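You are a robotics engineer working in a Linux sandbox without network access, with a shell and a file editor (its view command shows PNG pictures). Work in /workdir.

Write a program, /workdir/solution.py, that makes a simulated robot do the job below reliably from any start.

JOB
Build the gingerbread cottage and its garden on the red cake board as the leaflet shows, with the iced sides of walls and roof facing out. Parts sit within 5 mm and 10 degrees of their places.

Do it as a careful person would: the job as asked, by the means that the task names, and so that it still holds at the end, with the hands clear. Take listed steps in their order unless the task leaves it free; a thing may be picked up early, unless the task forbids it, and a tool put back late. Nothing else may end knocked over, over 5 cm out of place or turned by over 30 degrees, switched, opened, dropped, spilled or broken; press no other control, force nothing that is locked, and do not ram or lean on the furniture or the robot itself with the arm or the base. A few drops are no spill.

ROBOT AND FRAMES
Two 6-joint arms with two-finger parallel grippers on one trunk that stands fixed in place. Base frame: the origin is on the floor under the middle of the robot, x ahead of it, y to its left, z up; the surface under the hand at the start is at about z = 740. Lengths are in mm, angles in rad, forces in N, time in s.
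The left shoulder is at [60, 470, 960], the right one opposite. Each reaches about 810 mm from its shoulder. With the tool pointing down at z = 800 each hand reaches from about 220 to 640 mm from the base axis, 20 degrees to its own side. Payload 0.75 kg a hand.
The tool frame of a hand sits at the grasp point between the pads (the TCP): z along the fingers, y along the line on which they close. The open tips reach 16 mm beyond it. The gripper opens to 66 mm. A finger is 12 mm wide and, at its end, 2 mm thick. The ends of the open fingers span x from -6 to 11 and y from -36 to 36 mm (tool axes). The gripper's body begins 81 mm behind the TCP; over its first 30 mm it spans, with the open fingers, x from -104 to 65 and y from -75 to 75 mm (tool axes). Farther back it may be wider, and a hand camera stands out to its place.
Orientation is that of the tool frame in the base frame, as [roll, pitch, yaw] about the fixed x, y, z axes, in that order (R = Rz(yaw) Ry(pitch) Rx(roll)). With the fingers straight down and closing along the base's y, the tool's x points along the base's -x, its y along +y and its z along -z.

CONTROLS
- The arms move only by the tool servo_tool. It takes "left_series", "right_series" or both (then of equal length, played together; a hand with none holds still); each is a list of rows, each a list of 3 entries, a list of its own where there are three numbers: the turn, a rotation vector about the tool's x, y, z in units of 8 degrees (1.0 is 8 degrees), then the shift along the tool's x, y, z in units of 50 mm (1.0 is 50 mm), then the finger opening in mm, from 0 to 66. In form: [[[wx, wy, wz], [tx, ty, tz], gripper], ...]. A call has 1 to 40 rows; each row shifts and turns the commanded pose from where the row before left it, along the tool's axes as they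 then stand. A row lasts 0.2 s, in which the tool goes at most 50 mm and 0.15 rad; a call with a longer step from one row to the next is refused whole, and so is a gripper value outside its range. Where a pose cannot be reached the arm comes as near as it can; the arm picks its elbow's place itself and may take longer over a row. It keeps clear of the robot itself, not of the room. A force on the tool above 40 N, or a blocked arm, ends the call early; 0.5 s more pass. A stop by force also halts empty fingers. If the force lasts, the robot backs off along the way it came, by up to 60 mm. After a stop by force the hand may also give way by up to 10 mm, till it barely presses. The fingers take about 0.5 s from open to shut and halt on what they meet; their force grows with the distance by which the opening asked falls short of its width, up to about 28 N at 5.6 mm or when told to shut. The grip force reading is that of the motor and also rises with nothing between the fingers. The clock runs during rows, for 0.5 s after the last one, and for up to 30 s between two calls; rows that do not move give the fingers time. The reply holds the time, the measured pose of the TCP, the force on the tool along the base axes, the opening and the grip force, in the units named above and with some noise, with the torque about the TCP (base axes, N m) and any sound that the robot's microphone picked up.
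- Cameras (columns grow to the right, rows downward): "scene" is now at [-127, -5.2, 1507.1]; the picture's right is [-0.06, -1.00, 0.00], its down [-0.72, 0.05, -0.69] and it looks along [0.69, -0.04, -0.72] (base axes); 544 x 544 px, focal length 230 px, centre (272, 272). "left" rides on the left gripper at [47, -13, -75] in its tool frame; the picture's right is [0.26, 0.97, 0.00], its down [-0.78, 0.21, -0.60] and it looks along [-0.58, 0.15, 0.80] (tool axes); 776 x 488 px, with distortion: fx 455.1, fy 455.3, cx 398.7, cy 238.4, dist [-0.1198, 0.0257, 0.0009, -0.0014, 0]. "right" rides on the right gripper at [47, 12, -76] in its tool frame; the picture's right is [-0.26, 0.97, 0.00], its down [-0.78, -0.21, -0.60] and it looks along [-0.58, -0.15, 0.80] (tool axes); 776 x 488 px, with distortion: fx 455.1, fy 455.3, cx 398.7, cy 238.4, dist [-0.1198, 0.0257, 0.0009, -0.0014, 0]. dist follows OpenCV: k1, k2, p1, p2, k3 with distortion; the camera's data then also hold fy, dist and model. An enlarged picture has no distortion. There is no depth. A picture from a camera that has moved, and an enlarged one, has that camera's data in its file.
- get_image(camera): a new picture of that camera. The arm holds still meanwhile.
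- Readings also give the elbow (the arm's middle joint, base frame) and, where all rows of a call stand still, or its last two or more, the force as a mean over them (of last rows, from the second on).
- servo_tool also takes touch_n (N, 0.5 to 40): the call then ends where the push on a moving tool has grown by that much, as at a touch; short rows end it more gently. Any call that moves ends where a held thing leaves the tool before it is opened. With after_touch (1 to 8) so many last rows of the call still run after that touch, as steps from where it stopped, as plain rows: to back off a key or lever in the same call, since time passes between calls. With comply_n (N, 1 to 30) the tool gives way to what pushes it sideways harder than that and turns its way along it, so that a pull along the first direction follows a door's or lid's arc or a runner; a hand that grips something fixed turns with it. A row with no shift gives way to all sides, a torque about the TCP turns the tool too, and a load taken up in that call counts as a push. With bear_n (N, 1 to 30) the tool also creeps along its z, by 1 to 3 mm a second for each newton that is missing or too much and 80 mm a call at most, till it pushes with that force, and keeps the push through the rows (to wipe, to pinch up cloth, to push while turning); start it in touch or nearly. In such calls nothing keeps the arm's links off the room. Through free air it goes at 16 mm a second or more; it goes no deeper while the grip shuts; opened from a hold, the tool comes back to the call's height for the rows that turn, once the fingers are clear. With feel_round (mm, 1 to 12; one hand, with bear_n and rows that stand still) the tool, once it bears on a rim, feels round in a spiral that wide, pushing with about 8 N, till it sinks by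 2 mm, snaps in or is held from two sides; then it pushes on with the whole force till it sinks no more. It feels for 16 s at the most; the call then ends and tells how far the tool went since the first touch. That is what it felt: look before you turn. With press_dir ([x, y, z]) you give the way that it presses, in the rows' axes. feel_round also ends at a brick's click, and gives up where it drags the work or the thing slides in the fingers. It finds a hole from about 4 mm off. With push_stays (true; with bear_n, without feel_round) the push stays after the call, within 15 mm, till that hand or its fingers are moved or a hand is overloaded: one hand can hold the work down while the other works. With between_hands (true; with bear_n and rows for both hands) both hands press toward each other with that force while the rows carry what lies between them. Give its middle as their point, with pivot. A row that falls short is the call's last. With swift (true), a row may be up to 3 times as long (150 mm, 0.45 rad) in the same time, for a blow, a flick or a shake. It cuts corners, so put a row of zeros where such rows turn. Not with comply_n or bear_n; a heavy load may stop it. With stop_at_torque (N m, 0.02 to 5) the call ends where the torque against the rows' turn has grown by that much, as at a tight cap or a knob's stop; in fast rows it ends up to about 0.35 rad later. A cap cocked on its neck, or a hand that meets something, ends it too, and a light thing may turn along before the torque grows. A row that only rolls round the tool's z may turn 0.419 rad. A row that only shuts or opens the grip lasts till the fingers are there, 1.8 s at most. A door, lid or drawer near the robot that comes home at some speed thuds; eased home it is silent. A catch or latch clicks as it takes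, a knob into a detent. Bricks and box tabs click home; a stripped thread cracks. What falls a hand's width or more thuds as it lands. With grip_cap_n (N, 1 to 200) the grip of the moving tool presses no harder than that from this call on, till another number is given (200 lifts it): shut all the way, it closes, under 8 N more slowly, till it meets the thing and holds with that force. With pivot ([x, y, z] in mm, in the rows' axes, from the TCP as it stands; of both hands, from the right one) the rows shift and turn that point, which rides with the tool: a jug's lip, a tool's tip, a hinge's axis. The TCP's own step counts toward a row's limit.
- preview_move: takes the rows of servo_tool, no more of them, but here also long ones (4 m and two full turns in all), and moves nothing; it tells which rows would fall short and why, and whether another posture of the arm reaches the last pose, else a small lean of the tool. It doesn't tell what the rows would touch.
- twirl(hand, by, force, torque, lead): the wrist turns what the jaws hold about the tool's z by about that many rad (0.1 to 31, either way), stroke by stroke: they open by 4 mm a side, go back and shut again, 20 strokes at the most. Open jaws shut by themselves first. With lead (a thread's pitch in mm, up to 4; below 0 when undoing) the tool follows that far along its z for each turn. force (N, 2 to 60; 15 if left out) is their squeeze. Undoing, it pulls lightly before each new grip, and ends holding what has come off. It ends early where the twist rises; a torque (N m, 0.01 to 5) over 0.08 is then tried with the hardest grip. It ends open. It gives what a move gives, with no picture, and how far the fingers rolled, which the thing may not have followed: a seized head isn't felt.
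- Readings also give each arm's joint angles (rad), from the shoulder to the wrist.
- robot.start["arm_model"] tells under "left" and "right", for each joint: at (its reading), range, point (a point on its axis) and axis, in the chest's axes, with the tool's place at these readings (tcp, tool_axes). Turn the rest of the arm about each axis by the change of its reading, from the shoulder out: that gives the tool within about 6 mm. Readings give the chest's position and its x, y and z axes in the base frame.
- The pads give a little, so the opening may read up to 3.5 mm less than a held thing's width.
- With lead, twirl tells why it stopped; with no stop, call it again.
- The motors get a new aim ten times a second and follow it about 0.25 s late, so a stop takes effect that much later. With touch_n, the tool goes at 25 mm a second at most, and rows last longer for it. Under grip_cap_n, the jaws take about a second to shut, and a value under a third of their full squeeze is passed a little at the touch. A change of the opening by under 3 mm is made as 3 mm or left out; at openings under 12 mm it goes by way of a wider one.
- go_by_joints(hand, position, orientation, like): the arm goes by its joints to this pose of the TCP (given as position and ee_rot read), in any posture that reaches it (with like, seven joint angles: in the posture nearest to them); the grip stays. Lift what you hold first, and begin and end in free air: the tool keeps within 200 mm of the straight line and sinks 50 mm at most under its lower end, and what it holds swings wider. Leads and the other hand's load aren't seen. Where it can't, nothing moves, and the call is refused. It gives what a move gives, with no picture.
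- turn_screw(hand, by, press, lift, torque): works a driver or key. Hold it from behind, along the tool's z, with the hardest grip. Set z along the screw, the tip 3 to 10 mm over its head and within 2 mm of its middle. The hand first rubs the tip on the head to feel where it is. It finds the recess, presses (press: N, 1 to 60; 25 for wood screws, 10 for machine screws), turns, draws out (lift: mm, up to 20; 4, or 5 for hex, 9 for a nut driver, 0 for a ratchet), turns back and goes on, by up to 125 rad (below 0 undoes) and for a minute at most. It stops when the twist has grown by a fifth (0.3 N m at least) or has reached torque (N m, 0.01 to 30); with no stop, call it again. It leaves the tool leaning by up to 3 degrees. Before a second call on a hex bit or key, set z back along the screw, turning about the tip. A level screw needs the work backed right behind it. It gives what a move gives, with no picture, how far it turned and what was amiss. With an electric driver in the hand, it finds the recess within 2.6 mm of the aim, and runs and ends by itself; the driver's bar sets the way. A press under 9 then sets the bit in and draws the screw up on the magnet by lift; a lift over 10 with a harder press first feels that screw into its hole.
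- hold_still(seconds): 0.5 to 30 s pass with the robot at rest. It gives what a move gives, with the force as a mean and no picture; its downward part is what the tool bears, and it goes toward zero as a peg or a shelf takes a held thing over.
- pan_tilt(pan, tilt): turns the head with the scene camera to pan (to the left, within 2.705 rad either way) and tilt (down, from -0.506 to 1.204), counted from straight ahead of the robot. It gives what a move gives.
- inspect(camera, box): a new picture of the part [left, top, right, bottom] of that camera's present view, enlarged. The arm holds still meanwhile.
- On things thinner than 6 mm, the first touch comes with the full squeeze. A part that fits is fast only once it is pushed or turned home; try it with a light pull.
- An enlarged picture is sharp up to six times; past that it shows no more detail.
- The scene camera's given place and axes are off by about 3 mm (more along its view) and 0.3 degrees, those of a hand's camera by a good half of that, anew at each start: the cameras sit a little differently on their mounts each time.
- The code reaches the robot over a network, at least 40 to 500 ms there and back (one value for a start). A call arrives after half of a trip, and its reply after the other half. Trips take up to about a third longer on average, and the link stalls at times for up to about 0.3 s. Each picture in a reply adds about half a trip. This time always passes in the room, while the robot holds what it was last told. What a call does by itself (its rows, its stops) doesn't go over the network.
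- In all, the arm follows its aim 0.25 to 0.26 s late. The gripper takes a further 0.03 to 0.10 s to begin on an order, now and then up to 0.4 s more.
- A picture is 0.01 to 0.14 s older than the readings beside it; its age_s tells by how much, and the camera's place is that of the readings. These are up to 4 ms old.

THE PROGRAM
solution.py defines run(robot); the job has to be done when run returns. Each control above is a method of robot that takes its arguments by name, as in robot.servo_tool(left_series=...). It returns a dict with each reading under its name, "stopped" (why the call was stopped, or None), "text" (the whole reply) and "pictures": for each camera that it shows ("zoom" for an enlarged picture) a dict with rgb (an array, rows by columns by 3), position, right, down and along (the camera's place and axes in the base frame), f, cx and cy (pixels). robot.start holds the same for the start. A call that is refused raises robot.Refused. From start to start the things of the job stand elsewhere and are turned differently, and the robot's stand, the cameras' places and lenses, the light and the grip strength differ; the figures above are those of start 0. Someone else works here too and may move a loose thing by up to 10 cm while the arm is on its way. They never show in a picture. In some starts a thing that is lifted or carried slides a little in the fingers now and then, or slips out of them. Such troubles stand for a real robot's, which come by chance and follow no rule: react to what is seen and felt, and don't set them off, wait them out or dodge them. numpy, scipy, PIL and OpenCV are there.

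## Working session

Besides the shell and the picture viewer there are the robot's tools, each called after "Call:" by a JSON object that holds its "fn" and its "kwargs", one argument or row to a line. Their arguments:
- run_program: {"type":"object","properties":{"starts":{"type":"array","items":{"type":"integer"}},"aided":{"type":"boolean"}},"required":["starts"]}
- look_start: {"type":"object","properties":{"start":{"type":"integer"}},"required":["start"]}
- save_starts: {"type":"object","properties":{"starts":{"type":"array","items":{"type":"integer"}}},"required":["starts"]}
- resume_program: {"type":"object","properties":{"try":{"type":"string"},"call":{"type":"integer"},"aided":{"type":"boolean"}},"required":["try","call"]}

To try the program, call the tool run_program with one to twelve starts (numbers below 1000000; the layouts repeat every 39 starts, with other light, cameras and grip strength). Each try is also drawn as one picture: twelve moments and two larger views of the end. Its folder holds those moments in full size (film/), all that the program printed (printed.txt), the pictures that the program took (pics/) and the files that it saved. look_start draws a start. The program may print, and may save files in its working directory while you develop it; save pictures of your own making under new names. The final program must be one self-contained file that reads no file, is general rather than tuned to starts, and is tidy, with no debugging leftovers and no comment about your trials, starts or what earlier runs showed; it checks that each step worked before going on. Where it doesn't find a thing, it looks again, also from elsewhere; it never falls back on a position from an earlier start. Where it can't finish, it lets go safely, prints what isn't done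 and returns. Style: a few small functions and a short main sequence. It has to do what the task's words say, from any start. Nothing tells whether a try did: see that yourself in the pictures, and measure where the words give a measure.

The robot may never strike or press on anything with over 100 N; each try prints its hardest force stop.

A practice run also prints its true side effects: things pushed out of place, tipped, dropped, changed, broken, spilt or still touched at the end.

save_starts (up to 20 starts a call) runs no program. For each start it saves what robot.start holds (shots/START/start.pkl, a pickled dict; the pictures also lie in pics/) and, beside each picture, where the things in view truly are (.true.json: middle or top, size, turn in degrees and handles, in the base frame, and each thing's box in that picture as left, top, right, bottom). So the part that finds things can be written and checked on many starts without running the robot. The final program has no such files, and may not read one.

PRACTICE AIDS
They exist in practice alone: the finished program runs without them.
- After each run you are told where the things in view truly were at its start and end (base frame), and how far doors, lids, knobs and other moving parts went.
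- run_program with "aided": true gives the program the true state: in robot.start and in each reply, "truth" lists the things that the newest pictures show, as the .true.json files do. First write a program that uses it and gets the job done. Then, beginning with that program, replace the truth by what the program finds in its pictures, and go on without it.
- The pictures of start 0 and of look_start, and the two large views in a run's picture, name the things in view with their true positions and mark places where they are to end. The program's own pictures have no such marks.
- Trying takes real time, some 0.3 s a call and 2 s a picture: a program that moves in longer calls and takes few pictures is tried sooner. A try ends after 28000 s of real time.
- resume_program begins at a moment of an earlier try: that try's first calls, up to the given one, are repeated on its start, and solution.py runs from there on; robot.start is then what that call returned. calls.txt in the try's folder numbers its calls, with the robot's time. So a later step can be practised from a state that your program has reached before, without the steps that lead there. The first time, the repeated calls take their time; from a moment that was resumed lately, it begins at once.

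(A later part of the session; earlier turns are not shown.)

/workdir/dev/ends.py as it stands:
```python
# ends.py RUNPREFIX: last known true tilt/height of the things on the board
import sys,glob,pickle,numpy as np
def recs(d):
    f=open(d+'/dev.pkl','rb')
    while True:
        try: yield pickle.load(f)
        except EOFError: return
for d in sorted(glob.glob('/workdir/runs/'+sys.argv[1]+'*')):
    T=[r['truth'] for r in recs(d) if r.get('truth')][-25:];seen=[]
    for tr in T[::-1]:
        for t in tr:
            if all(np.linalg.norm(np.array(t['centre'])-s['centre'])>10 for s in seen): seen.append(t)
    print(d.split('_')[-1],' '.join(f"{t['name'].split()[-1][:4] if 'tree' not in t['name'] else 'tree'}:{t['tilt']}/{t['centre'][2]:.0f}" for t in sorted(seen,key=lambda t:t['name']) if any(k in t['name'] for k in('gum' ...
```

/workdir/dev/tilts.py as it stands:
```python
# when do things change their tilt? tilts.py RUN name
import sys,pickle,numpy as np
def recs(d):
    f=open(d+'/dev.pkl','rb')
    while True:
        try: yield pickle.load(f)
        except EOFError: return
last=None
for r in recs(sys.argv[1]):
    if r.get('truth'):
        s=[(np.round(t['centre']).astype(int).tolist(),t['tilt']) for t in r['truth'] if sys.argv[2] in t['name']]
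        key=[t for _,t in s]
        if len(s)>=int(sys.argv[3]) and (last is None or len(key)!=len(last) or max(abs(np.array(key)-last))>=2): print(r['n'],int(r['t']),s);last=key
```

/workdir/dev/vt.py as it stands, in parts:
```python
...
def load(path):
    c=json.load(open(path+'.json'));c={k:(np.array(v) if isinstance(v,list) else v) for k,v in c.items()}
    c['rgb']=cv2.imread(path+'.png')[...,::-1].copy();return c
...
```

Call:
{"fn": "run_program", "kwargs": {
  "starts": [0,10,25,26,34,16,3,24,29,21,9,30],
  "aided": true
}}

```text
start 0: the program ran to its end; ended at 1933 s after 1169 calls; force stops 0; side effects: none; picture: runs/021_start0/film.png
truly, at the start (base frame, mm): gingerbread side wall middle [440.0, 185.0, 785.0], turned -87.0 degrees; gingerbread side wall middle [494.0, 188.0, 785.0], turned -87.0 degrees; gingerbread door gable middle [656.0, 197.0, 807.0], turned -87.0 degrees; gingerbread window gable middle [710.0, 201.0, 807.0], turned -87.0 degrees; gingerbread roof panel middle [548.0, 191.0, 798.0], turned -87.0 degrees; gingerbread roof panel middle [602.0, 194.0, 798.0], turned -87.0 degrees; gingerbread chimney middle [534.0, 301.0, 771.0], turned -87.0 degrees; tree cookie middle [645.0, -300.0, 788.0], turned -90.0 degrees; tree cookie middle [645.0, -375.0, 788.0], turned -90.0 degrees; tree cookie middle [645.0, -450.0, 788.0], turned -90.0 degrees; lollipop middle [432.0, -262.0, 756.0], turned 172.0 degrees; lollipop middle [720.0, -409.0, 759.0], turned -3.0 degrees; gingerbread fence middle [515.0, -325.0, 770.0], turned -90.0 degrees; gingerbread fence middle [515.0, -425.0, 770.0], turned -90.0 degrees; gumdrop middle [614.0, -336.0, 762.0], turned 156.0 degrees; gumdrop middle [573.0, -359.0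, 762.0], turned -88.0 degrees
truly, at the end (base frame, mm): gingerbread side wall middle [440.0, 185.0, 785.0], turned -87.0 degrees; gingerbread side wall middle [494.0, 188.0, 785.0], turned -87.0 degrees; gingerbread door gable middle [656.0, 197.0, 807.0], turned -87.0 degrees; gingerbread window gable middle [710.0, 201.0, 807.0], turned -87.0 degrees; gingerbread roof panel middle [548.0, 191.0, 798.0], turned -87.0 degrees; gingerbread roof panel middle [602.0, 194.0, 798.0], turned -87.0 degrees; gingerbread chimney middle [534.0, 301.0, 771.0], turned -87.0 degrees; tree cookie middle [672.0, -184.0, 788.0], turned -90.0 degrees; tree cookie middle [603.0, 33.0, 788.0], turned -90.0 degrees; tree cookie middle [673.0, 33.0, 788.0], turned -90.0 degrees; lollipop middle [541.0, -170.0, 783.0], turned -131.0 degrees; gingerbread fence middle [485.0, -172.0, 770.0], turned 89.0 degrees; gingerbread fence middle [485.0, 21.0, 770.0], turned 91.0 degrees; gumdrop middle [526.0, -106.0, 762.0], turned 158.0 degrees; gumdrop middle [527.0, -45.0, 762.0], turned 49.0 degrees; gumdrop middle [485.0, -45.0, 762.0], turned 121.0 degrees
Setback: stopped in row 16 (right hand): the held thing left the tool; the commanded pose is now the measured one.
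Setback: stopped in row 10 (right hand): the held thing left the tool; the commanded pose is now the measured one.
Setback: stopped in row 24 (right hand): the held thing left the tool; the commanded pose is now the measured one.
Setback: stopped in row 9 (right hand): the held thing left the tool; the commanded pose is now the measured one.
Setback: stopped in row 40 (right hand): the held thing left the tool; the commanded pose is now the measured one.
Setback: the yellow gumdrop is not where it was thought to be.
Not in place: side wall, side wall, door gable, window gable, door, roof panel, roof panel, chimney.

start 10: the program ran to its end; ended at 1928 s after 1211 calls; force stops 0; side effects: none; picture: runs/021_start10/film.png
truly, at the start (base frame, mm): gingerbread side wall middle [442.0, 338.0, 785.0], turned -93.0 degrees; gingerbread side wall middle [496.0, 335.0, 785.0], turned -93.0 degrees; gingerbread door gable middle [658.0, 326.0, 807.0], turned -93.0 degrees; gingerbread window gable middle [712.0, 323.0, 807.0], turned -93.0 degrees; sugar door middle [473.0, 446.0, 773.0], turned -3.0 degrees; gingerbread roof panel middle [550.0, 332.0, 798.0], turned -93.0 degrees; gingerbread roof panel middle [604.0, 329.0, 798.0], turned -93.0 degrees; gingerbread chimney middle [548.0, 442.0, 771.0], turned -93.0 degrees; tree cookie middle [638.0, -165.0, 788.0], turned -95.0 degrees; tree cookie middle [632.0, -239.0, 788.0], turned -95.0 degrees; tree cookie middle [626.0, -314.0, 788.0], turned -95.0 degrees; lollipop middle [572.0, -115.0, 754.0], turned -53.0 degrees; lollipop middle [597.0, -270.0, 759.0], turned -82.0 degrees; gingerbread fence middle [507.0, -179.0, 770.0], turned -95.0 degrees; gingerbread fence middle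 [499.0, -279.0, 770.0], turned -95.0 degrees; gumdrop middle [462.0, -176.0, 762.0], turned 122.0 degrees
truly, at the end (base frame, mm): gingerbread side wall middle [442.0, 338.0, 785.0], turned -93.0 degrees; gingerbread side wall middle [496.0, 335.0, 785.0], turned -93.0 degrees; gingerbread door gable middle [658.0, 326.0, 807.0], turned -93.0 degrees; gingerbread window gable middle [712.0, 323.0, 807.0], turned -93.0 degrees; sugar door middle [473.0, 446.0, 773.0], turned -3.0 degrees; gingerbread roof panel middle [550.0, 332.0, 798.0], turned -93.0 degrees; gingerbread roof panel middle [604.0, 329.0, 798.0], turned -93.0 degrees; gingerbread chimney middle [548.0, 442.0, 771.0], turned -93.0 degrees; tree cookie middle [692.0, -29.0, 788.0], turned -89.0 degrees; tree cookie middle [617.0, 186.0, 788.0], turned -89.0 degrees; tree cookie middle [687.0, 188.0, 788.0], turned -89.0 degrees; lollipop middle [556.0, -18.0, 783.0], turned 105.0 degrees; lollipop middle [550.0, 172.0, 783.0], turned 123.0 degrees; gingerbread fence middle [498.0, -21.0, 770.0], turned 91.0 degrees; gingerbread fence middle [494.0, 172.0, 770.0], turned -89.0 degrees; gumdrop middle [536.0, 106.0, 762.0], turned -119.0 degrees
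Setback: stopped in row 9 (left hand): the held thing left the tool; the commanded pose is now the measured one.
Setback: stopped in row 10 (left hand): the held thing left the tool; the commanded pose is now the measured one.
Setback: stopped in row 16 (left hand): the held thing left the tool; the commanded pose is now the measured one.
Setback: stopped in row 21 (left hand): the held thing left the tool; the commanded pose is now the measured one.
Setback: no way to bring the tree to its place.
Setback: no way to bring the tree to its place.
Setback: no way to bring the tree to its place.
Setback: no way to bring the tree to its place.
Setback: no way to bring the tree to its place.
Setback: no way to bring the tree to its place.
Setback: no way to bring the tree to its place.
Setback: no way to bring the tree to its place.
Setback: no way to bring the tree to its place.
Setback: no way to bring the tree to its place.
Setback: no way to bring the tree to its place.
Setback: the tree could not be set in its place.
Setback: too far for the right arm.
Not in place: side wall, side wall, door gable, window gable, door, roof panel, roof panel, chimney, tree.

start 25: the program ran to its end; ended at 1876 s after 1190 calls; force stops 0; side effects: none; picture: runs/021_start25/film.png
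truly, at the start (base frame, mm): gingerbread side wall middle [390.0, 130.0, 785.0], turned -90.0 degrees; gingerbread side wall middle [444.0, 130.0, 785.0], turned -90.0 degrees; gingerbread door gable middle [606.0, 130.0, 807.0], turned -90.0 degrees; gingerbread window gable middle [660.0, 130.0, 807.0], turned -90.0 degrees; sugar door middle [415.0, 240.0, 773.0], turned 0.0 degrees; gingerbread roof panel middle [498.0, 130.0, 798.0], turned -90.0 degrees; gingerbread roof panel middle [552.0, 130.0, 798.0], turned -90.0 degrees; gingerbread chimney middle [490.0, 240.0, 771.0], turned -90.0 degrees; tree cookie middle [595.0, -350.0, 788.0], turned -90.0 degrees; tree cookie middle [595.0, -425.0, 788.0], turned -90.0 degrees; tree cookie middle [595.0, -500.0, 788.0], turned -90.0 degrees; lollipop middle [393.0, -335.0, 761.0], turned -149.0 degrees; lollipop middle [495.0, -476.0, 759.0], turned -1.0 degrees; gingerbread fence middle [465.0, -375.0, 770.0], turned -90.0 degrees; gingerbread fence middle [465.0, -475.0, 770.0], turned -90.0 degrees; gumdrop middle [499.0, -299.0, 749.0], turned 0.0 degrees
truly, at the end (base frame, mm): gingerbread side wall middle [390.0, 130.0, 785.0], turned -90.0 degrees; gingerbread side wall middle [444.0, 130.0, 785.0], turned -90.0 degrees; gingerbread door gable middle [606.0, 130.0, 807.0], turned -90.0 degrees; gingerbread window gable middle [660.0, 130.0, 807.0], turned -90.0 degrees; sugar door middle [415.0, 240.0, 773.0], turned 0.0 degrees; gingerbread roof panel middle [498.0, 130.0, 798.0], turned -90.0 degrees; gingerbread roof panel middle [552.0, 130.0, 798.0], turned -90.0 degrees; gingerbread chimney middle [490.0, 240.0, 771.0], turned -90.0 degrees; tree cookie middle [619.0, -250.0, 788.0],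 turned -91.0 degrees; tree cookie middle [554.0, -32.0, 788.0], turned -90.0 degrees; tree cookie middle [624.0, -33.0, 788.0], turned -91.0 degrees; lollipop middle [492.0, -43.0, 783.0], turned 64.0 degrees; lollipop middle [489.0, -232.0, 783.0], turned 84.0 degrees; gingerbread fence middle [431.0, -234.0, 770.0], turned 89.0 degrees; gingerbread fence middle [436.0, -41.0, 770.0], turned -90.0 degrees; gumdrop middle [476.0, -109.0, 762.0], turned -42.0 degrees
Setback: stopped in row 23 (right hand): the held thing left the tool; the commanded pose is now the measured one.
Setback: stopped in row 24 (right hand): the held thing left the tool; the commanded pose is now the measured one.
Not in place: side wall, side wall, door gable, window gable, door, roof panel, roof panel, chimney.

start 26: the program ran to its end; ended at 1913 s after 1196 calls; force stops 0; side effects: none; picture: runs/021_start26/film.png
truly, at the start (base frame, mm): gingerbread side wall middle [399.0, 285.0, 785.0], turned -90.0 degrees; gingerbread side wall middle [453.0, 285.0, 785.0], turned -90.0 degrees; gingerbread door gable middle [615.0, 285.0, 807.0], turned -90.0 degrees; gingerbread window gable middle [669.0, 285.0, 807.0], turned -90.0 degrees; sugar door middle [424.0, 395.0, 773.0], turned 0.0 degrees; gingerbread roof panel middle [507.0, 285.0, 798.0], turned -90.0 degrees; gingerbread roof panel middle [561.0, 285.0, 798.0], turned -90.0 degrees; gingerbread chimney middle [499.0, 395.0, 771.0], turned -90.0 degrees; tree cookie middle [584.0, -195.0, 788.0], turned -82.0 degrees; tree cookie middle [594.0, -270.0, 788.0], turned -82.0 degrees; tree cookie middle [605.0, -344.0, 788.0], turned -82.0 degrees; lollipop middle [527.0, -189.0, 759.0],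 turned 154.0 degrees; lollipop middle [659.0, -361.0, 758.0], turned 169.0 degrees; gingerbread fence middle [459.0, -239.0, 770.0], turned -82.0 degrees; gingerbread fence middle [473.0, -338.0, 770.0], turned -82.0 degrees; gumdrop middle [405.0, -163.0, 749.0], turned 4.0 degrees
truly, at the end (base frame, mm): gingerbread side wall middle [399.0, 285.0, 785.0], turned -90.0 degrees; gingerbread side wall middle [453.0, 285.0, 785.0], turned -90.0 degrees; gingerbread door gable middle [615.0, 285.0, 807.0], turned -90.0 degrees; gingerbread window gable middle [669.0, 285.0, 807.0], turned -90.0 degrees; sugar door middle [424.0, 395.0, 773.0], turned 0.0 degrees; gingerbread roof panel middle [507.0, 285.0, 798.0], turned -90.0 degrees; gingerbread roof panel middle [561.0, 285.0, 798.0], turned -90.0 degrees; gingerbread chimney middle [499.0, 395.0, 771.0], turned -90.0 degrees; tree cookie middle [617.0, -94.0, 788.0], turned -89.0 degrees; tree cookie middle [542.0, 121.0, 788.0], turned -89.0 degrees; tree cookie middle [612.0, 122.0, 788.0], turned -89.0 degrees; gingerbread fence middle [429.0, -86.0, 770.0], turned -89.0 degrees; gingerbread fence middle [425.0, 108.0, 770.0], turned -89.0 degrees; gumdrop middle [467.0, 42.0, 762.0], turned -65.0 degrees; gumdrop middle [468.0, -18.0, 762.0], turned 46.0 degrees; gumdrop middle [426.0, 41.0, 762.0], turned 72.0 degrees
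Setback: stopped in row 18 (left hand): the held thing left the tool; the commanded pose is now the measured one.
Not in place: side wall, side wall, door gable, window gable, door, roof panel, roof panel, chimney.

start 34: the program ran to its end; ended at 1784 s after 1076 calls; force stops 0; side effects: none; picture: runs/021_start34/film.png
truly, at the start (base frame, mm): gingerbread side wall middle [441.0, 166.0, 785.0], turned -87.0 degrees; gingerbread side wall middle [495.0, 169.0, 785.0], turned -87.0 degrees; gingerbread door gable middle [657.0, 178.0, 807.0], turned -87.0 degrees; gingerbread window gable middle [711.0, 181.0, 807.0], turned -87.0 degrees; gingerbread roof panel middle [549.0, 172.0, 798.0], turned -87.0 degrees; gingerbread roof panel middle [603.0, 175.0, 798.0], turned -87.0 degrees; gingerbread chimney middle [535.0, 282.0, 771.0], turned -87.0 degrees; tree cookie middle [645.0, -300.0, 788.0], turned -90.0 degrees; tree cookie middle [645.0, -375.0, 788.0], turned -90.0 degrees; tree cookie middle [645.0, -450.0, 788.0], turned -90.0 degrees; lollipop middle [595.0, -254.0, 753.0], turned -123.0 degrees; lollipop middle [494.0, -494.0, 754.0], turned -131.0 degrees; gingerbread fence middle [515.0, -325.0, 770.0], turned -90.0 degrees; gingerbread fence middle [515.0, -425.0, 770.0], turned -90.0 degrees; gumdrop middle [431.0, -209.0, 749.0], turned -64.0 degrees; gumdrop middle [696.0, -375.0, 762.0], turned 18.0 degrees
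truly, at the end (base frame, mm): gingerbread side wall middle [441.0, 166.0, 785.0], turned -87.0 degrees; gingerbread side wall middle [495.0, 169.0, 785.0], turned -87.0 degrees; gingerbread door gable middle [657.0, 178.0, 807.0], turned -87.0 degrees; gingerbread window gable middle [711.0, 181.0, 807.0], turned -87.0 degrees; gingerbread roof panel middle [549.0, 172.0, 798.0], turned -87.0 degrees; gingerbread roof panel middle [603.0, 175.0, 798.0], turned -87.0 degrees; gingerbread chimney middle [535.0, 282.0, 771.0], turned -87.0 degrees; tree cookie middle [670.0, -199.0, 788.0], turned -91.0 degrees; tree cookie middle [603.0, 19.0, 788.0], turned -90.0 degrees; tree cookie middle [673.0, 18.0, 788.0], turned -91.0 degrees; lollipop middle [538.0, -184.0, 783.0], turned -20.0 degrees; gingerbread fence middle [482.0, -184.0, 770.0], turned 88.0 degrees; gingerbread fence middle [485.0, 9.0, 770.0], turned 90.0 degrees; gumdrop middle [525.0, -59.0, 762.0], turned 41.0 degrees; gumdrop middle [524.0, -119.0, 762.0], turned -24.0 degrees; gumdrop middle [483.0, -58.0, 762.0], turned -35.0 degrees
Setback: stopped in row 10 (right hand): the held thing left the tool; the commanded pose is now the measured one.
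Setback: stopped in row 26 (right hand): the held thing left the tool; the commanded pose is now the measured one.
Not in place: side wall, side wall, door gable, window gable, door, roof panel, roof panel, chimney.

start 16: the program ran to its end; ended at 1538 s after 995 calls; force stops 0; side effects: none; picture: runs/021_start16/film.png
truly, at the start (base frame, mm): gingerbread side wall middle [293.0, 125.0, 785.0], turned -89.0 degrees; gingerbread side wall middle [347.0, 126.0, 785.0], turned -89.0 degrees; gingerbread door gable middle [509.0, 130.0, 807.0], turned -89.0 degrees; gingerbread window gable middle [563.0, 132.0, 807.0], turned -89.0 degrees; sugar door middle [316.0, 236.0, 773.0], turned 1.0 degrees; gingerbread roof panel middle [401.0, 128.0, 798.0], turned -89.0 degrees; gingerbread roof panel middle [455.0, 129.0, 798.0], turned -89.0 degrees; gingerbread chimney middle [391.0, 237.0, 771.0], turned -89.0 degrees; tree cookie middle [495.0, -350.0, 788.0], turned -90.0 degrees; tree cookie middle [495.0, -425.0, 788.0], turned -90.0 degrees; tree cookie middle [495.0, -500.0, 788.0], turned -90.0 degrees; lollipop middle [419.0, -360.0, 759.0], turned -56.0 degrees; lollipop middle [395.0, -536.0, 759.0], turned 90.0 degrees; gingerbread fence middle [365.0, -375.0, 770.0], turned -90.0 degrees; gingerbread fence middle [365.0, -475.0, 770.0], turned -90.0 degrees; gumdrop middle [467.0, -384.0, 762.0], turned -151.0 degrees
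truly, at the end (base frame, mm): gingerbread side wall middle [293.0, 125.0, 785.0], turned -89.0 degrees; gingerbread side wall middle [347.0, 126.0, 785.0], turned -89.0 degrees; gingerbread door gable middle [509.0, 130.0, 807.0], turned -89.0 degrees; gingerbread window gable middle [563.0, 132.0, 807.0], turned -89.0 degrees; sugar door middle [316.0, 236.0, 773.0], turned 1.0 degrees; gingerbread roof panel middle [401.0, 128.0, 798.0], turned -89.0 degrees; gingerbread roof panel middle [455.0, 129.0, 798.0], turned -89.0 degrees; gingerbread chimney middle [391.0, 237.0, 771.0], turned -89.0 degrees; tree cookie middle [520.0, -239.0, 788.0], turned -90.0 degrees; tree cookie middle [450.0, -24.0, 788.0], turned -90.0 degrees; tree cookie middle [520.0, -24.0, 788.0], turned -90.0 degrees; lollipop middle [388.0, -36.0, 783.0], turned 119.0 degrees; lollipop middle [387.0, -226.0, 783.0], turned -131.0 degrees; gingerbread fence middle [332.0, -228.0, 770.0], turned 91.0 degrees; gingerbread fence middle [332.0, -34.0, 770.0], turned 90.0 degrees; gumdrop middle [373.0, -161.0, 762.0], turned 3.0 degrees
Setback: stopped in row 9 (right hand): the held thing left the tool; the commanded pose is now the measured one.
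Setback: stopped in row 9 (right hand): the held thing left the tool; the commanded pose is now the measured one.
Setback: stopped in row 13 (right hand): the held thing left the tool; the commanded pose is now the measured one.
Not in place: side wall, side wall, door gable, window gable, door, roof panel, roof panel, chimney.

start 3: the program ran to its end; ended at 1745 s after 1043 calls; force stops 0; side effects: none; picture: runs/021_start3/film.png
truly, at the start (base frame, mm): gingerbread side wall middle [340.0, 180.0, 785.0], turned -90.0 degrees; gingerbread side wall middle [394.0, 180.0, 785.0], turned -90.0 degrees; gingerbread door gable middle [556.0, 180.0, 807.0], turned -90.0 degrees; gingerbread window gable middle [610.0, 180.0, 807.0], turned -90.0 degrees; sugar door middle [365.0, 290.0, 773.0], turned 0.0 degrees; gingerbread roof panel middle [448.0, 180.0, 798.0], turned -90.0 degrees; gingerbread roof panel middle [502.0, 180.0, 798.0], turned -90.0 degrees; gingerbread chimney middle [320.0, 282.0, 771.0], turned -6.0 degrees; tree cookie middle [553.0, -298.0, 788.0], turned -92.0 degrees; tree cookie middle [550.0, -373.0, 788.0], turned -92.0 degrees; tree cookie middle [547.0, -448.0, 788.0], turned -92.0 degrees; lollipop middle [458.0, -283.0, 759.0], turned 60.0 degrees; lollipop middle [334.0, -370.0, 757.0], turned -125.0 degrees; gingerbread fence middle [422.0, -318.0, 770.0], turned -92.0 degrees; gingerbread fence middle [418.0, -418.0, 770.0], turned -92.0 degrees; gumdrop middle [393.0, -259.0, 762.0], turned 133.0 degrees
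truly, at the end (base frame, mm): gingerbread side wall middle [340.0, 180.0, 785.0], turned -90.0 degrees; gingerbread side wall middle [394.0, 180.0, 785.0], turned -90.0 degrees; gingerbread door gable middle [556.0, 180.0, 807.0], turned -90.0 degrees; gingerbread window gable middle [610.0, 180.0, 807.0], turned -90.0 degrees; sugar door middle [365.0, 290.0, 773.0], turned 0.0 degrees; gingerbread roof panel middle [448.0, 180.0, 798.0], turned -90.0 degrees; gingerbread roof panel middle [502.0, 180.0, 798.0], turned -90.0 degrees; gingerbread chimney middle [320.0, 282.0, 771.0], turned -6.0 degrees; tree cookie middle [578.0, -196.0, 788.0], turned -90.0 degrees; tree cookie middle [509.0, 20.0, 788.0], turned -90.0 degrees; tree cookie middle [579.0, 20.0, 788.0], turned -89.0 degrees; lollipop middle [446.0, -183.0, 783.0], turned 85.0 degrees; gingerbread fence middle [390.0, -184.0, 770.0], turned -90.0 degrees; gingerbread fence middle [391.0, 9.0, 770.0], turned -90.0 degrees; gumdrop middle [432.0, -59.0, 762.0], turned -139.0 degrees; gumdrop middle [432.0, -119.0, 762.0], turned -94.0 degrees
Setback: stopped in row 7 (right hand): the held thing left the tool; the commanded pose is now the measured one.
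Setback: stopped in row 9 (right hand): the held thing left the tool; the commanded pose is now the measured one.
Setback: stopped in row 24 (right hand): the held thing left the tool; the commanded pose is now the measured one.
Setback: stopped in row 18 (right hand): the held thing left the tool; the commanded pose is now the measured one.
Not in place: side wall, side wall, door gable, window gable, door, roof panel, roof panel, chimney.

start 24: the program ran to its end; ended at 1806 s after 976 calls; force stops 0; side effects: none; picture: runs/021_start24/film.png
truly, at the start (base frame, mm): gingerbread side wall middle [341.0, 237.0, 785.0], turned -87.0 degrees; gingerbread side wall middle [395.0, 240.0, 785.0], turned -87.0 degrees; gingerbread door gable middle [557.0, 249.0, 807.0], turned -87.0 degrees; gingerbread window gable middle [611.0, 252.0, 807.0], turned -87.0 degrees; sugar door middle [360.0, 349.0, 773.0], turned 3.0 degrees; gingerbread roof panel middle [449.0, 243.0, 798.0], turned -87.0 degrees; gingerbread roof panel middle [503.0, 246.0, 798.0], turned -87.0 degrees; gingerbread chimney middle [435.0, 353.0, 771.0], turned -87.0 degrees; tree cookie middle [553.0, -256.0, 788.0], turned -88.0 degrees; tree cookie middle [556.0, -331.0, 788.0], turned -88.0 degrees; tree cookie middle [558.0, -406.0, 788.0], turned -88.0 degrees; lollipop middle [484.0, -283.0, 783.0], turned -88.0 degrees; lollipop middle [610.0, -424.0, 759.0], turned -120.0 degrees; gingerbread fence middle [424.0, -285.0, 770.0], turned -88.0 degrees; gingerbread fence middle [428.0, -385.0, 770.0], turned -88.0 degrees; gumdrop middle [394.0, -245.0, 762.0], turned 5.0 degrees
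truly, at the end (base frame, mm): gingerbread side wall middle [341.0, 237.0, 785.0], turned -87.0 degrees; gingerbread side wall middle [395.0, 240.0, 785.0], turned -87.0 degrees; gingerbread door gable middle [557.0, 249.0, 807.0], turned -87.0 degrees; gingerbread window gable middle [611.0, 252.0, 807.0], turned -87.0 degrees; sugar door middle [360.0, 349.0, 773.0], turned 3.0 degrees; gingerbread roof panel middle [449.0, 243.0, 798.0], turned -87.0 degrees; gingerbread roof panel middle [503.0, 246.0, 798.0], turned -87.0 degrees; gingerbread chimney middle [435.0, 353.0, 771.0], turned -87.0 degrees; tree cookie middle [575.0, -149.0, 788.0], turned -92.0 degrees; tree cookie middle [510.0, 69.0, 788.0], turned -94.0 degrees; tree cookie middle [581.0, 66.0, 788.0], turned -92.0 degrees; lollipop middle [448.0, 56.0, 783.0], turned 47.0 degrees; lollipop middle [442.0, -133.0, 783.0], turned -132.0 degrees; gingerbread fence middle [387.0, -133.0, 770.0], turned 89.0 degrees; gingerbread fence middle [392.0, 61.0, 770.0], turned -91.0 degrees; gumdrop middle [432.0, -7.0, 762.0], turned -57.0 degrees
Setback: stopped in row 22 (right hand): the held thing left the tool; the commanded pose is now the measured one.
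Setback: stopped in row 11 (right hand): the held thing left the tool; the commanded pose is now the measured one.
Setback: stopped in row 27 (right hand): the held thing left the tool; the commanded pose is now the measured one.
Setback: stopped in row 5 (right hand): the held thing left the tool; the commanded pose is now the measured one.
Not in place: side wall, side wall, door gable, window gable, door, roof panel, roof panel, chimney.

start 29: the program ran to its end; ended at 1822 s after 975 calls; force stops 0; side effects: none; picture: runs/021_start29/film.png
truly, at the start (base frame, mm): gingerbread side wall middle [390.0, 222.0, 785.0], turned -87.0 degrees; gingerbread side wall middle [444.0, 225.0, 785.0], turned -87.0 degrees; gingerbread door gable middle [606.0, 232.0, 807.0], turned -87.0 degrees; gingerbread window gable middle [660.0, 235.0, 807.0], turned -87.0 degrees; sugar door middle [410.0, 333.0, 773.0], turned 3.0 degrees; gingerbread roof panel middle [498.0, 227.0, 798.0], turned -87.0 degrees; gingerbread roof panel middle [552.0, 230.0, 798.0], turned -87.0 degrees; gingerbread chimney middle [485.0, 337.0, 771.0], turned -87.0 degrees; tree cookie middle [595.0, -250.0, 788.0], turned -90.0 degrees; tree cookie middle [595.0, -325.0, 788.0], turned -90.0 degrees; tree cookie middle [595.0, -400.0, 788.0], turned -90.0 degrees; lollipop middle [437.0, -284.0, 760.0], turned -27.0 degrees; lollipop middle [549.0, -397.0, 759.0], turned 3.0 degrees; gingerbread fence middle [465.0, -275.0, 770.0], turned -90.0 degrees; gingerbread fence middle [465.0, -375.0, 770.0], turned -90.0 degrees; gumdrop middle [506.0, -193.0, 750.0], turned -25.0 degrees
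truly, at the end (base frame, mm): gingerbread side wall middle [390.0, 222.0, 785.0], turned -87.0 degrees; gingerbread side wall middle [444.0, 225.0, 785.0], turned -87.0 degrees; gingerbread door gable middle [606.0, 232.0, 807.0], turned -87.0 degrees; gingerbread window gable middle [660.0, 235.0, 807.0], turned -87.0 degrees; sugar door middle [410.0, 333.0, 773.0], turned 3.0 degrees; gingerbread roof panel middle [498.0, 227.0, 798.0], turned -87.0 degrees; gingerbread roof panel middle [552.0, 230.0, 798.0], turned -87.0 degrees; gingerbread chimney middle [485.0, 337.0, 771.0], turned -87.0 degrees; tree cookie middle [619.0, -144.0, 788.0], turned -91.0 degrees; tree cookie middle [552.0, 73.0, 788.0], turned -90.0 degrees; tree cookie middle [622.0, 73.0, 788.0], turned -90.0 degrees; lollipop middle [487.0, -129.0, 783.0], turned 104.0 degrees; gingerbread fence middle [431.0, -130.0, 770.0], turned -91.0 degrees; gingerbread fence middle [434.0, 63.0, 770.0], turned 90.0 degrees; gumdrop middle [473.0, -64.0, 762.0], turned -95.0 degrees; gumdrop middle [475.0, -4.0, 762.0], turned -125.0 degrees
Not in place: side wall, side wall, door gable, window gable, door, roof panel, roof panel, chimney.

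start 21: the program ran to its end; ended at 2065 s after 1238 calls; force stops 0; side effects: none; picture: runs/021_start21/film.png
truly, at the start (base frame, mm): gingerbread side wall middle [294.0, 338.0, 785.0], turned -94.0 degrees; gingerbread side wall middle [348.0, 334.0, 785.0], turned -94.0 degrees; gingerbread door gable middle [509.0, 324.0, 807.0], turned -94.0 degrees; gingerbread window gable middle [563.0, 320.0, 807.0], turned -94.0 degrees; sugar door middle [326.0, 446.0, 773.0], turned -4.0 degrees; gingerbread roof panel middle [402.0, 331.0, 798.0], turned -94.0 degrees; gingerbread roof panel middle [456.0, 327.0, 798.0], turned -94.0 degrees; gingerbread chimney middle [379.0, 446.0, 771.0], turned 176.0 degrees; tree cookie middle [495.0, -150.0, 788.0], turned -90.0 degrees; tree cookie middle [495.0, -225.0, 788.0], turned -90.0 degrees; tree cookie middle [495.0, -300.0, 788.0], turned -90.0 degrees; lollipop middle [452.0, -164.0, 759.0], turned 31.0 degrees; lollipop middle [528.0, -215.0, 759.0], turned 155.0 degrees; gingerbread fence middle [365.0, -175.0, 770.0], turned -90.0 degrees; gingerbread fence middle [365.0, -275.0, 770.0], turned -90.0 degrees; gumdrop middle [260.0, -88.0, 749.0], turned -131.0 degrees
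truly, at the end (base frame, mm): gingerbread side wall middle [294.0, 338.0, 785.0], turned -94.0 degrees; gingerbread side wall middle [348.0, 334.0, 785.0], turned -94.0 degrees; gingerbread door gable middle [509.0, 324.0, 807.0], turned -94.0 degrees; gingerbread window gable middle [563.0, 320.0, 807.0], turned -94.0 degrees; sugar door middle [326.0, 446.0, 773.0], turned -4.0 degrees; gingerbread roof panel middle [402.0, 331.0, 798.0], turned -94.0 degrees; gingerbread roof panel middle [456.0, 327.0, 798.0], turned -94.0 degrees; gingerbread chimney middle [379.0, 446.0, 771.0], turned 176.0 degrees; tree cookie middle [538.0, -44.0, 788.0], turned -90.0 degrees; tree cookie middle [467.0, 171.0, 788.0], turned 90.0 degrees; tree cookie middle [537.0, 171.0, 788.0], turned -90.0 degrees; lollipop middle [405.0, -31.0, 783.0], turned 96.0 degrees; lollipop middle [402.0, 157.0, 783.0], turned -148.0 degrees; gingerbread fence middle [350.0, -35.0, 770.0], turned 90.0 degrees; gingerbread fence middle [348.0, 158.0, 770.0], turned -90.0 degrees; gumdrop middle [391.0, 32.0, 762.0], turned -84.0 degrees
Setback: stopped in row 27 (left hand): the held thing left the tool; the commanded pose is now the measured one.
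Setback: stopped in row 13 (left hand): the held thing left the tool; the commanded pose is now the measured one.
Setback: stopped in row 30 (left hand): the held thing left the tool; the commanded pose is now the measured one.
Setback: the right arm fell short.
Not in place: side wall, side wall, door gable, window gable, door, roof panel, roof panel, chimney.

start 9: the program ran to its end; ended at 1873 s after 1076 calls; force stops 0; side effects: none; picture: runs/021_start9/film.png
truly, at the start (base frame, mm): gingerbread side wall middle [290.0, 324.0, 785.0], turned -87.0 degrees; gingerbread side wall middle [344.0, 327.0, 785.0], turned -87.0 degrees; gingerbread door gable middle [506.0, 336.0, 807.0], turned -87.0 degrees; gingerbread window gable middle [560.0, 339.0, 807.0], turned -87.0 degrees; sugar door middle [309.0, 435.0, 773.0], turned 3.0 degrees; gingerbread roof panel middle [398.0, 330.0, 798.0], turned -87.0 degrees; gingerbread roof panel middle [452.0, 333.0, 798.0], turned -87.0 degrees; gingerbread chimney middle [384.0, 439.0, 771.0], turned -87.0 degrees; tree cookie middle [495.0, -150.0, 788.0], turned -90.0 degrees; tree cookie middle [495.0, -225.0, 788.0], turned -90.0 degrees; tree cookie middle [495.0, -300.0, 788.0], turned -90.0 degrees; lollipop middle [437.0, -146.0, 759.0], turned -72.0 degrees; lollipop middle [578.0, -212.0, 771.0], turned -63.0 degrees; gingerbread fence middle [365.0, -175.0, 770.0], turned -90.0 degrees; gingerbread fence middle [365.0, -275.0, 770.0], turned -90.0 degrees; gumdrop middle [389.0, -121.0, 762.0], turned -86.0 degrees
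truly, at the end (base frame, mm): gingerbread side wall middle [290.0, 324.0, 785.0], turned -87.0 degrees; gingerbread side wall middle [344.0, 327.0, 785.0], turned -87.0 degrees; gingerbread door gable middle [506.0, 336.0, 807.0], turned -87.0 degrees; gingerbread window gable middle [560.0, 339.0, 807.0], turned -87.0 degrees; sugar door middle [309.0, 435.0, 773.0], turned 3.0 degrees; gingerbread roof panel middle [399.0, 344.0, 809.0], turned -87.0 degrees; gingerbread roof panel middle [452.0, 333.0, 798.0], turned -87.0 degrees; gingerbread chimney middle [384.0, 439.0, 771.0], turned -87.0 degrees; tree cookie middle [521.0, -40.0, 788.0], turned -90.0 degrees; tree cookie middle [450.0, 175.0, 788.0], turned 88.0 degrees; tree cookie middle [521.0, 175.0, 788.0], turned -90.0 degrees; lollipop middle [388.0, 162.0, 783.0], turned 179.0 degrees; lollipop middle [389.0, -28.0, 783.0], turned -81.0 degrees; gingerbread fence middle [333.0, -30.0, 770.0], turned 91.0 degrees; gingerbread fence middle [332.0, 164.0, 770.0], turned -90.0 degrees; gumdrop middle [374.0, 97.0, 762.0], turned 155.0 degrees
Setback: stopped in row 6 (left hand): the held thing left the tool; the commanded pose is now the measured one.
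Setback: stopped in row 10 (left hand): the held thing left the tool; the commanded pose is now the measured one.
Setback: stopped in row 6 (left hand): the held thing left the tool; the commanded pose is now the measured one.
Setback: stopped in row 14 (left hand): the held thing left the tool; the commanded pose is now the measured one.
Setback: stopped in row 22 (left hand): the held thing left the tool; the commanded pose is now the measured one.
Not in place: side wall, side wall, door gable, window gable, door, roof panel, roof panel, chimney.

start 30: the program ran to its end; ended at 1807 s after 1194 calls; force stops 0; side effects: none; picture: runs/021_start30/film.png
truly, at the start (base frame, mm): gingerbread side wall middle [390.0, 180.0, 785.0], turned -90.0 degrees; gingerbread side wall middle [444.0, 180.0, 785.0], turned -90.0 degrees; gingerbread door gable middle [606.0, 180.0, 807.0], turned -90.0 degrees; gingerbread window gable middle [660.0, 180.0, 807.0], turned -90.0 degrees; sugar door middle [415.0, 290.0, 773.0], turned 0.0 degrees; gingerbread roof panel middle [498.0, 180.0, 798.0], turned -90.0 degrees; gingerbread roof panel middle [552.0, 180.0, 798.0], turned -90.0 degrees; gingerbread chimney middle [490.0, 290.0, 771.0], turned -90.0 degrees; tree cookie middle [595.0, -300.0, 788.0], turned -90.0 degrees; tree cookie middle [595.0, -375.0, 788.0], turned -90.0 degrees; tree cookie middle [595.0, -450.0, 788.0], turned -90.0 degrees; lollipop middle [503.0, -257.0, 771.0], turned -116.0 degrees; lollipop middle [569.0, -394.0, 759.0], turned -95.0 degrees; gingerbread fence middle [465.0, -325.0, 770.0], turned -90.0 degrees; gingerbread fence middle [465.0, -425.0, 770.0], turned -90.0 degrees; gumdrop middle [433.0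, -268.0, 762.0], turned -27.0 degrees
truly, at the end (base frame, mm): gingerbread side wall middle [390.0, 180.0, 785.0], turned -90.0 degrees; gingerbread side wall middle [444.0, 180.0, 785.0], turned -90.0 degrees; gingerbread door gable middle [606.0, 180.0, 807.0], turned -90.0 degrees; gingerbread window gable middle [660.0, 180.0, 807.0], turned -90.0 degrees; sugar door middle [415.0, 290.0, 773.0], turned 0.0 degrees; gingerbread roof panel middle [498.0, 180.0, 798.0], turned -90.0 degrees; gingerbread roof panel middle [552.0, 180.0, 798.0], turned -90.0 degrees; gingerbread chimney middle [490.0, 290.0, 771.0], turned -90.0 degrees; tree cookie middle [628.0, -197.0, 788.0], turned -91.0 degrees; tree cookie middle [560.0, 20.0, 788.0], turned -91.0 degrees; tree cookie middle [630.0, 20.0, 788.0], turned -91.0 degrees; lollipop middle [498.0, 8.0, 783.0], turned 92.0 degrees; lollipop middle [498.0, -182.0, 783.0], turned 59.0 degrees; gingerbread fence middle [440.0, -183.0, 770.0], turned 89.0 degrees; gingerbread fence middle [442.0, 10.0, 770.0], turned 90.0 degrees; gumdrop middle [482.0, -57.0, 762.0], turned -54.0 degrees
Setback: the lollipop is not where it was thought to be.
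Setback: stopped in row 10 (right hand): the held thing left the tool; the commanded pose is now the measured one.
Setback: stopped in row 1 (right hand): the held thing left the tool; the commanded pose is now the measured one.
Not in place: side wall, side wall, door gable, window gable, door, roof panel, roof panel, chimney.
```

```bash
cd /workdir; cat > tmp/tr.py <<'EOF'
import re,glob,sys
for d in sorted(glob.glob('runs/021_*')):
    print('==',d);cur=None;out=[]
    for l in open(d+'/dev.log'):
        if 'TRIAL' in l:
            if cur: print(cur,' '.join(out))
            cur=l.strip().split('] ')[0].split()[0]+' '+l.strip().split('TRIAL')[1];out=[]
        elif 'TILT' in l:
            tag=l.split('TILT')[1].split()[0];v=eval(l[l.index('[(',5):]) if '[(' in l else []
            out.append(tag[0:2]+':'+str(max([t[2] for t in v] or [-1])))
        elif cur and '!!' in l: out.append('!!'+re.sub(r'.*row (\d+).*',r'r\1',l.strip())[:40])
    if cur: print(cur,' '.join(out))
EOF
python tmp/tr.py
```

```text
== runs/021_start0
[687  push (2, 30, 4) sh:0 st:0 st:0 !!r16 le:0
[713  pull (2, 30, 4) sh:0 st:0 st:0 st:0 !!r10 le:0
[746  push (3.5, 200, 0) sh:0 st:0 st:0 un:0 le:0
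[774  pull (3.5, 200, 0) sh:0 !!r24 le:0
[800  push (2, 30, 0) sh:0 st:0 st:0 st:0 un:0 le:0
[834  pull (2, 30, 0) sh:0 st:0 !!r9 le:0
[861  push (1, 200, 0) sh:0 st:0 st:0 un:0 le:0
[885  pull (1, 200, 0) sh:0 !!r40 le:0
[913  push (6, 25, 0) sh:0 st:0 st:0 st:0 un:0 le:0
[940  pull (6, 25, 0) sh:0 st:0 st:0 st:0 st:0 st:0 st:0 un:0 le:0
== runs/021_start10
[736  push (2, 30, 4) sh:0 st:0 st:0 st:0 !!r10 le:0
[767  pull (2, 30, 4) sh:0 st:0 st:0 st:0 st:0 do:0 un:0 le:0
[804  push (3.5, 200, 0) sh:0 st:0 st:0 un:0 le:0
[833  pull (3.5, 200, 0) sh:0 !!r16 le:6
[862  push (2, 30, 0) sh:8 st:9 st:9 un:9 le:9
[889  pull (2, 30, 0) sh:9 st:9 !!r21 le:9
== runs/021_start16
[545  push (6, 25, 0) sh:0 st:0 st:0 st:0 st:0 st:0 st:0 st:0 un:0 le:0
[581  pull (6, 25, 0) sh:0 st:0 st:0 st:0 st:0 st:0 st:0 un:0 le:0
[622  push (2, 30, 4) sh:0 st:0 st:0 st:0 !!r9 le:0
[646  pull (2, 30, 4) sh:0 st:0 st:0 st:0 !!r9 le:0
[681  push (3.5, 200, 0) sh:0 st:0 st:0 un:0 le:0
[707  pull (3.5, 200, 0) sh:0 st:0 st:0 un:0 le:0
[738  push (2, 30, 0) sh:0 st:1 st:0 st:0 st:0 st:0 un:0 le:0
[772  pull (2, 30, 0) sh:0 st:0 st:0 st:0 st:0 st:0 un:0 le:0
[806  push (1, 200, 0) sh:0 st:0 st:0 un:0 le:0
[832  pull (1, 200, 0) sh:0 !!r13 le:6
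== runs/021_start21
[700  push (1, 200, 0) sh:0 st:0 st:0 un:0 le:0
[731  pull (1, 200, 0) sh:0 !!r27 le:0
[761  push (6, 25, 0) sh:0 st:0 st:0 un:0 le:0
[784  pull (6, 25, 0) sh:0 st:0 st:0 st:0 st:0 st:0 st:0 un:0 le:0
[823  push (2, 30, 4) sh:0 st:0 st:0 st:0 !!r13 le:0
[847  pull (2, 30, 4) sh:0 st:0 st:0 st:0 st:0 do:0 un:0 le:0
[885  push (3.5, 200, 0) sh:0 st:0 st:0 un:0 le:0
[909  pull (3.5, 200, 0) sh:0 !!r30 le:0
[933  push (2, 30, 0) sh:0 st:0 st:0 st:0 st:0 un:0 le:0
[963  pull (2, 30, 0) sh:0 st:0 st:0 st:0 st:0 st:0 un:0 le:0 !!r3
== runs/021_start24
[581  push (6, 25, 0) sh:0 st:0 st:0 st:0 st:0 st:0 st:0 un:0 le:0
[623  pull (6, 25, 0) sh:0 st:0 st:0 st:0 st:0 st:0 st:0 st:0 un:0 le:0
[663  push (2, 30, 4) sh:0 st:0 st:0 st:0 !!r22 le:0
[690  pull (2, 30, 4) sh:0 st:0 st:0 st:0 !!r11 le:0
[720  push (3.5, 200, 0) sh:0 st:0 st:0 un:0 le:0
[744  pull (3.5, 200, 0) sh:0 !!r27 le:0
[770  push (2, 30, 0) sh:0 st:0 st:0 st:0 un:0 le:0
[798  pull (2, 30, 0) sh:0 st:0 st:0 !!r5 le:0
== runs/021_start25
[591  push (1, 200, 0) sh:0 st:0 st:0 un:0 le:0
[619  pull (1, 200, 0) sh:0 st:0 st:0 un:0 le:0
[653  push (6, 25, 0) sh:0 st:0 st:0 st:0 st:0 st:0 un:0 le:0
[683  pull (6, 25, 0) sh:0 st:0 st:0 st:0 st:0 st:0 un:0 le:0
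[720  push (2, 30, 4) sh:0 st:0 st:0 !!r23 le:0
[752  pull (2, 30, 4) sh:0 st:0 st:0 st:0 st:0 do:0 un:0 le:0
[789  push (3.5, 200, 0) sh:0 st:0 st:0 un:0 le:0
[816  pull (3.5, 200, 0) sh:0 !!r24 le:8
[935  push (2, 30, 0) sh:0 st:1 st:0 st:0 un:0 le:0
[968  pull (2, 30, 0) sh:0 st:0 st:0 st:0 st:0 st:0 un:0 le:0
== runs/021_start26
[691  push (1, 200, 0) sh:0 st:0 st:0 un:1 le:0
[721  pull (1, 200, 0) sh:0 st:0 st:0 un:0 le:0
[766  push (6, 25, 0) sh:0 st:0 st:9 st:13 st:13 un:13 le:13
[802  pull (6, 25, 0) sh:13 st:13 st:13 st:13 st:13 st:13 un:13 le:13
[946  push (2, 30, 4) sh:0 st:0 st:0 st:0 st:0 st:0 st:1 do:0 un:0 le:0
[991  pull (2, 30, 4) sh:0 st:0 st:0 st:0 !!r18 le:11
== runs/021_start29
[767  push (1, 200, 0) sh:0 st:0 st:0 un:0 le:0
[794  pull (1, 200, 0) sh:0 st:0 st:0 un:0 le:0
== runs/021_start3
[623  push (2, 30, 4) sh:0 st:0 st:0 st:0 !!r7 le:0
[649  pull (2, 30, 4) sh:0 st:0 st:0 st:0 !!r9 le:0
[682  push (3.5, 200, 0) sh:0 st:0 st:0 un:0 le:0
[705  pull (3.5, 200, 0) sh:0 !!r24 le:0
[729  push (2, 30, 0) sh:0 st:0 st:0 st:0 un:0 le:0
[760  pull (2, 30, 0) sh:0 st:0 st:0 st:0 st:0 st:0 st:0 un:0 le:0
[800  push (1, 200, 0) sh:0 st:0 st:0 un:0 le:0
[829  pull (1, 200, 0) sh:0 !!r18 le:0
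[856  push (6, 25, 0) sh:0 st:0 st:0 st:0 un:0 le:0
[882  pull (6, 25, 0) sh:0 st:0 st:0 st:0 st:0 st:0 st:0 un:0 le:0
== runs/021_start30
[917  push (6, 25, 0) sh:0 st:0 st:0 st:0 st:0 st:0 un:0 le:0
[949  pull (6, 25, 0) sh:0 st:0 st:0 st:0 st:0 st:0 un:0 le:0
[983  push (2, 30, 4) sh:0 st:0 st:0 st:0 !!r10 le:0
[1010  pull (2, 30, 4) sh:0 st:0 st:0 st:0 st:0 !!r1 le:0
== runs/021_start34
[903  push (3.5, 200, 0) sh:0 st:0 st:0 un:0 le:0
[927  pull (3.5, 200, 0) sh:0 !!r26 le:0
== runs/021_start9
[653  push (2, 30, 0) sh:0 st:0 st:0 st:0 st:0 st:0 st:0 un:0 le:0
[690  pull (2, 30, 0) sh:0 st:0 st:0 st:0 st:0 st:0 un:0 le:0
[725  push (1, 200, 0) sh:0 st:0 st:0 un:0 le:0
[751  pull (1, 200, 0) sh:0 !!r6 le:0
[781  push (6, 25, 0) sh:0 st:0 st:0 st:0 un:0 le:0
[807  pull (6, 25, 0) sh:0 st:0 st:0 !!r10 le:0
[834  push (2, 30, 4) sh:0 st:0 st:0 st:0 !!r6 le:0
[869  pull (2, 30, 4) sh:0 st:0 st:0 !!r14 le:0
[897  push (3.5, 200, 0) sh:0 st:0 st:0 un:0 le:0
[923  pull (3.5, 200, 0) sh:0 !!r22 le:0
```

```bash
cd /workdir; for d in runs/021_*; do echo "$d: $(grep '=====' $d/dev.log | sed -E 's/.*===== ([0-9]+) [a-z ]+ ([0-9]+s).*/\1:\2/' | tr '\n' ' ') | first install at $(grep -m1 'plan ' $d/dev.log | cut -d']' -f1)"; done; python dev/ends.py 021 | cut -c1-220; python dev/tilts.py runs/021_start9 roof 2 | head; python - <<'EOF'
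import sys,pickle,numpy as np
sys.path.insert(0,'dev')
f=open('runs/021_start9/dev.pkl','rb');last=None
while True:
    try: r=pickle.load(f)
    except EOFError: break
    if r.get('truth'):
        s=[np.round(t['centre']).tolist() for t in r['truth'] if 'roof' in t['name'] and t['centre'][0]<420]
        if s and s!=last: print(r['n'],r['t'],s);last=s
EOF
```

```text
runs/021_start0: 11:75s 8:82s 9:75s 10:86s 11:99s 12:96s 13:80s 14:88s 15:94s 16:78s 17:68s 18:159s  | first install at [62 159s
runs/021_start10: 8:100s 9:96s 10:71s 11:99s 12:167s 13:70s 14:73s 15:85s 16:63s 17:200s 18:91s  | first install at [105 236s
runs/021_start16: 8:55s 9:86s 10:52s 11:79s 12:68s 13:76s 14:68s 15:79s 16:65s 17:63s 18:81s  | first install at [59 146s
runs/021_start21: 8:129s 9:119s 10:89s 11:154s 12:116s 13:74s 14:71s 15:70s 16:71s 17:312s 18:108s  | first install at [67 168s
runs/021_start24: 8:131s 9:70s 10:66s 11:90s 12:98s 13:82s 14:80s 15:90s 16:95s 17:74s 18:100s  | first install at [95 257s
runs/021_start25: 8:56s 9:65s 10:56s 11:67s 12:78s 13:71s 14:72s 15:166s 16:68s 9:53s 10:60s 17:57s 18:166s  | first install at [94 224s
runs/021_start26: 8:107s 9:134s 10:61s 11:74s 12:73s 13:70s 14:72s 15:218s 16:74s 8:64s 9:67s 8:49s 17:63s 18:70s  | first install at [93 228s
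runs/021_start29: 16:184s 8:78s 9:92s 10:83s 11:128s 12:116s 13:176s 14:81s 15:92s 16:103s 17:114s 18:69s  | first install at [59 164s
runs/021_start3: 8:67s 9:69s 10:59s 11:183s 12:76s 13:82s 14:71s 15:70s 16:97s 17:61s 18:71s  | first install at [91 218s
runs/021_start30: 11:91s 8:65s 9:100s 10:66s 11:274s 12:93s 13:173s 14:85s 15:85s 16:76s 17:79s 18:81s  | first install at [66 179s
runs/021_start34: 11:184s 15:61s 8:158s 9:79s 10:71s 11:187s 12:89s 13:82s 14:75s 15:85s 16:86s 17:82s 18:68s  | first install at [66 182s
runs/021_start9: 8:129s 9:120s 10:80s 11:124s 12:92s 13:95s 14:87s 15:94s 16:80s 17:87s 18:72s  | first install at [62 157s
start0 chim:0/771 fenc:0/770 fenc:0/770 gumd:0/762 gumd:0/762 loll:4/783 loll:0/783 door:0/773 tree:0/788 tree:0/788 tree:0/788
start10 chim:0/771 fenc:0/770 fenc:0/770 gumd:0/762 loll:4/783 loll:0/783 door:0/773 tree:9/788 tree:8/788 tree:9/788
start16 chim:0/771 fenc:0/770 fenc:0/770 fenc:0/770 fenc:0/770 gumd:0/762 gumd:0/762 loll:0/783 loll:0/783 loll:0/783 loll:3/783 door:0/773 tree:0/788 tree:0/788 tree:0/788 tree:0/788 tree:0/788 tree:6/788
start21 chim:0/771 fenc:0/770 fenc:0/770 gumd:0/762 loll:4/783 loll:4/783 door:0/773 tree:0/788 tree:0/788 tree:0/788
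start24 chim:0/771 fenc:0/770 fenc:0/770 gumd:0/762 loll:4/783 loll:0/783 door:0/773 tree:0/788 tree:0/788 tree:0/788
start25 chim:0/771 fenc:0/770 fenc:0/770 gumd:0/762 loll:0/783 loll:4/783 door:0/773 tree:0/788 tree:0/788 tree:0/788
start26 chim:0/771 fenc:0/770 fenc:0/770 gumd:0/762 loll:4/783 loll:0/783 door:0/773 tree:0/788 tree:0/788 tree:0/788
start29 chim:0/771 fenc:0/770 fenc:0/770 gumd:0/762 loll:5/783 loll:0/783 door:0/773 tree:0/788 tree:0/788 tree:0/788
start3 chim:0/771 fenc:0/770 fenc:0/770 fenc:0/770 fenc:0/770 gumd:0/762 gumd:0/762 loll:0/783 loll:6/783 loll:0/783 loll:6/783 door:0/773 tree:0/788 tree:0/788 tree:0/788 tree:0/788 tree:0/788 tree:0/788
start30 chim:0/771 fenc:0/770 fenc:0/770 gumd:0/762 loll:0/783 loll:4/783 door:0/773 tree:0/788 tree:0/788 tree:0/788
start34 chim:0/771 fenc:0/770 fenc:0/770 gumd:0/762 gumd:0/762 loll:0/783 loll:0/783 door:0/773 tree:0/788 tree:0/788 tree:0/788
start9 chim:0/771 fenc:0/770 fenc:0/770 gumd:0/762 loll:0/783 loll:0/783 door:0/773 tree:0/788 tree:0/788 tree:0/788
4 8 [([398, 330, 798], 0), ([452, 333, 798], 0)]
174 344 [([399, 344, 809], 10), ([452, 333, 798], 0)]
4 8.3 [[398.0, 330.0, 798.0]]
174 344.3 [[399.0, 344.0, 809.0]]
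```

```bash
cd /workdir; cat dev/lg.sh; dev/lg.sh runs/021_start9 100 176 190 | grep -v -E "misfit|home" | head -60; python - <<'EOF'
import sys,pickle,numpy as np
f=open('runs/021_start9/dev.pkl','rb');last=None
while True:
    try: r=pickle.load(f)
    except EOFError: break
    if r.get('truth') and r['n']<180:
        s=[np.round(t['centre']).tolist() for t in r['truth'] if 'roof' in t['name'] and t['centre'][0]<420]
        if s: print(r['n'],end=' ')
EOF
```

```text
#!/bin/bash
# lg.sh RUN n0 n1 [width] [all]: the log between two calls
awk -v a=$2 -v b=$3 '{n=substr($1,2)+0} n>=a && n<=b' /workdir/runs/$1/dev.log | if [ -z "$5" ]; then grep -v "   steer\|   home"; else cat; fi | sed -E 's/ agr ([0-9. ]+) w([0-9]) cpu [0-9.]+/ \1 w\2/; s/ q \[.*//; s/ +/ /g; s/\[ /[/g; s/^\[([0-9]+) [0-9]+s\]/\1/' | cut -c1-${4:-150}
4 5 6 9 9 13 13 15 16 17 18 19 20 21 22 23 24 25 29 29 34 34 37 37 38 39 44 44 49 49 54 54 59 59 61 62 66 70 75 79 83 88 95 100 106 112 119 126 130 134 139 140 141 146 152 156 160 163 167 174 awk: fatal: cannot open file `/workdir/runs/runs/021_start9/dev.log' for reading: No such file or directory
```

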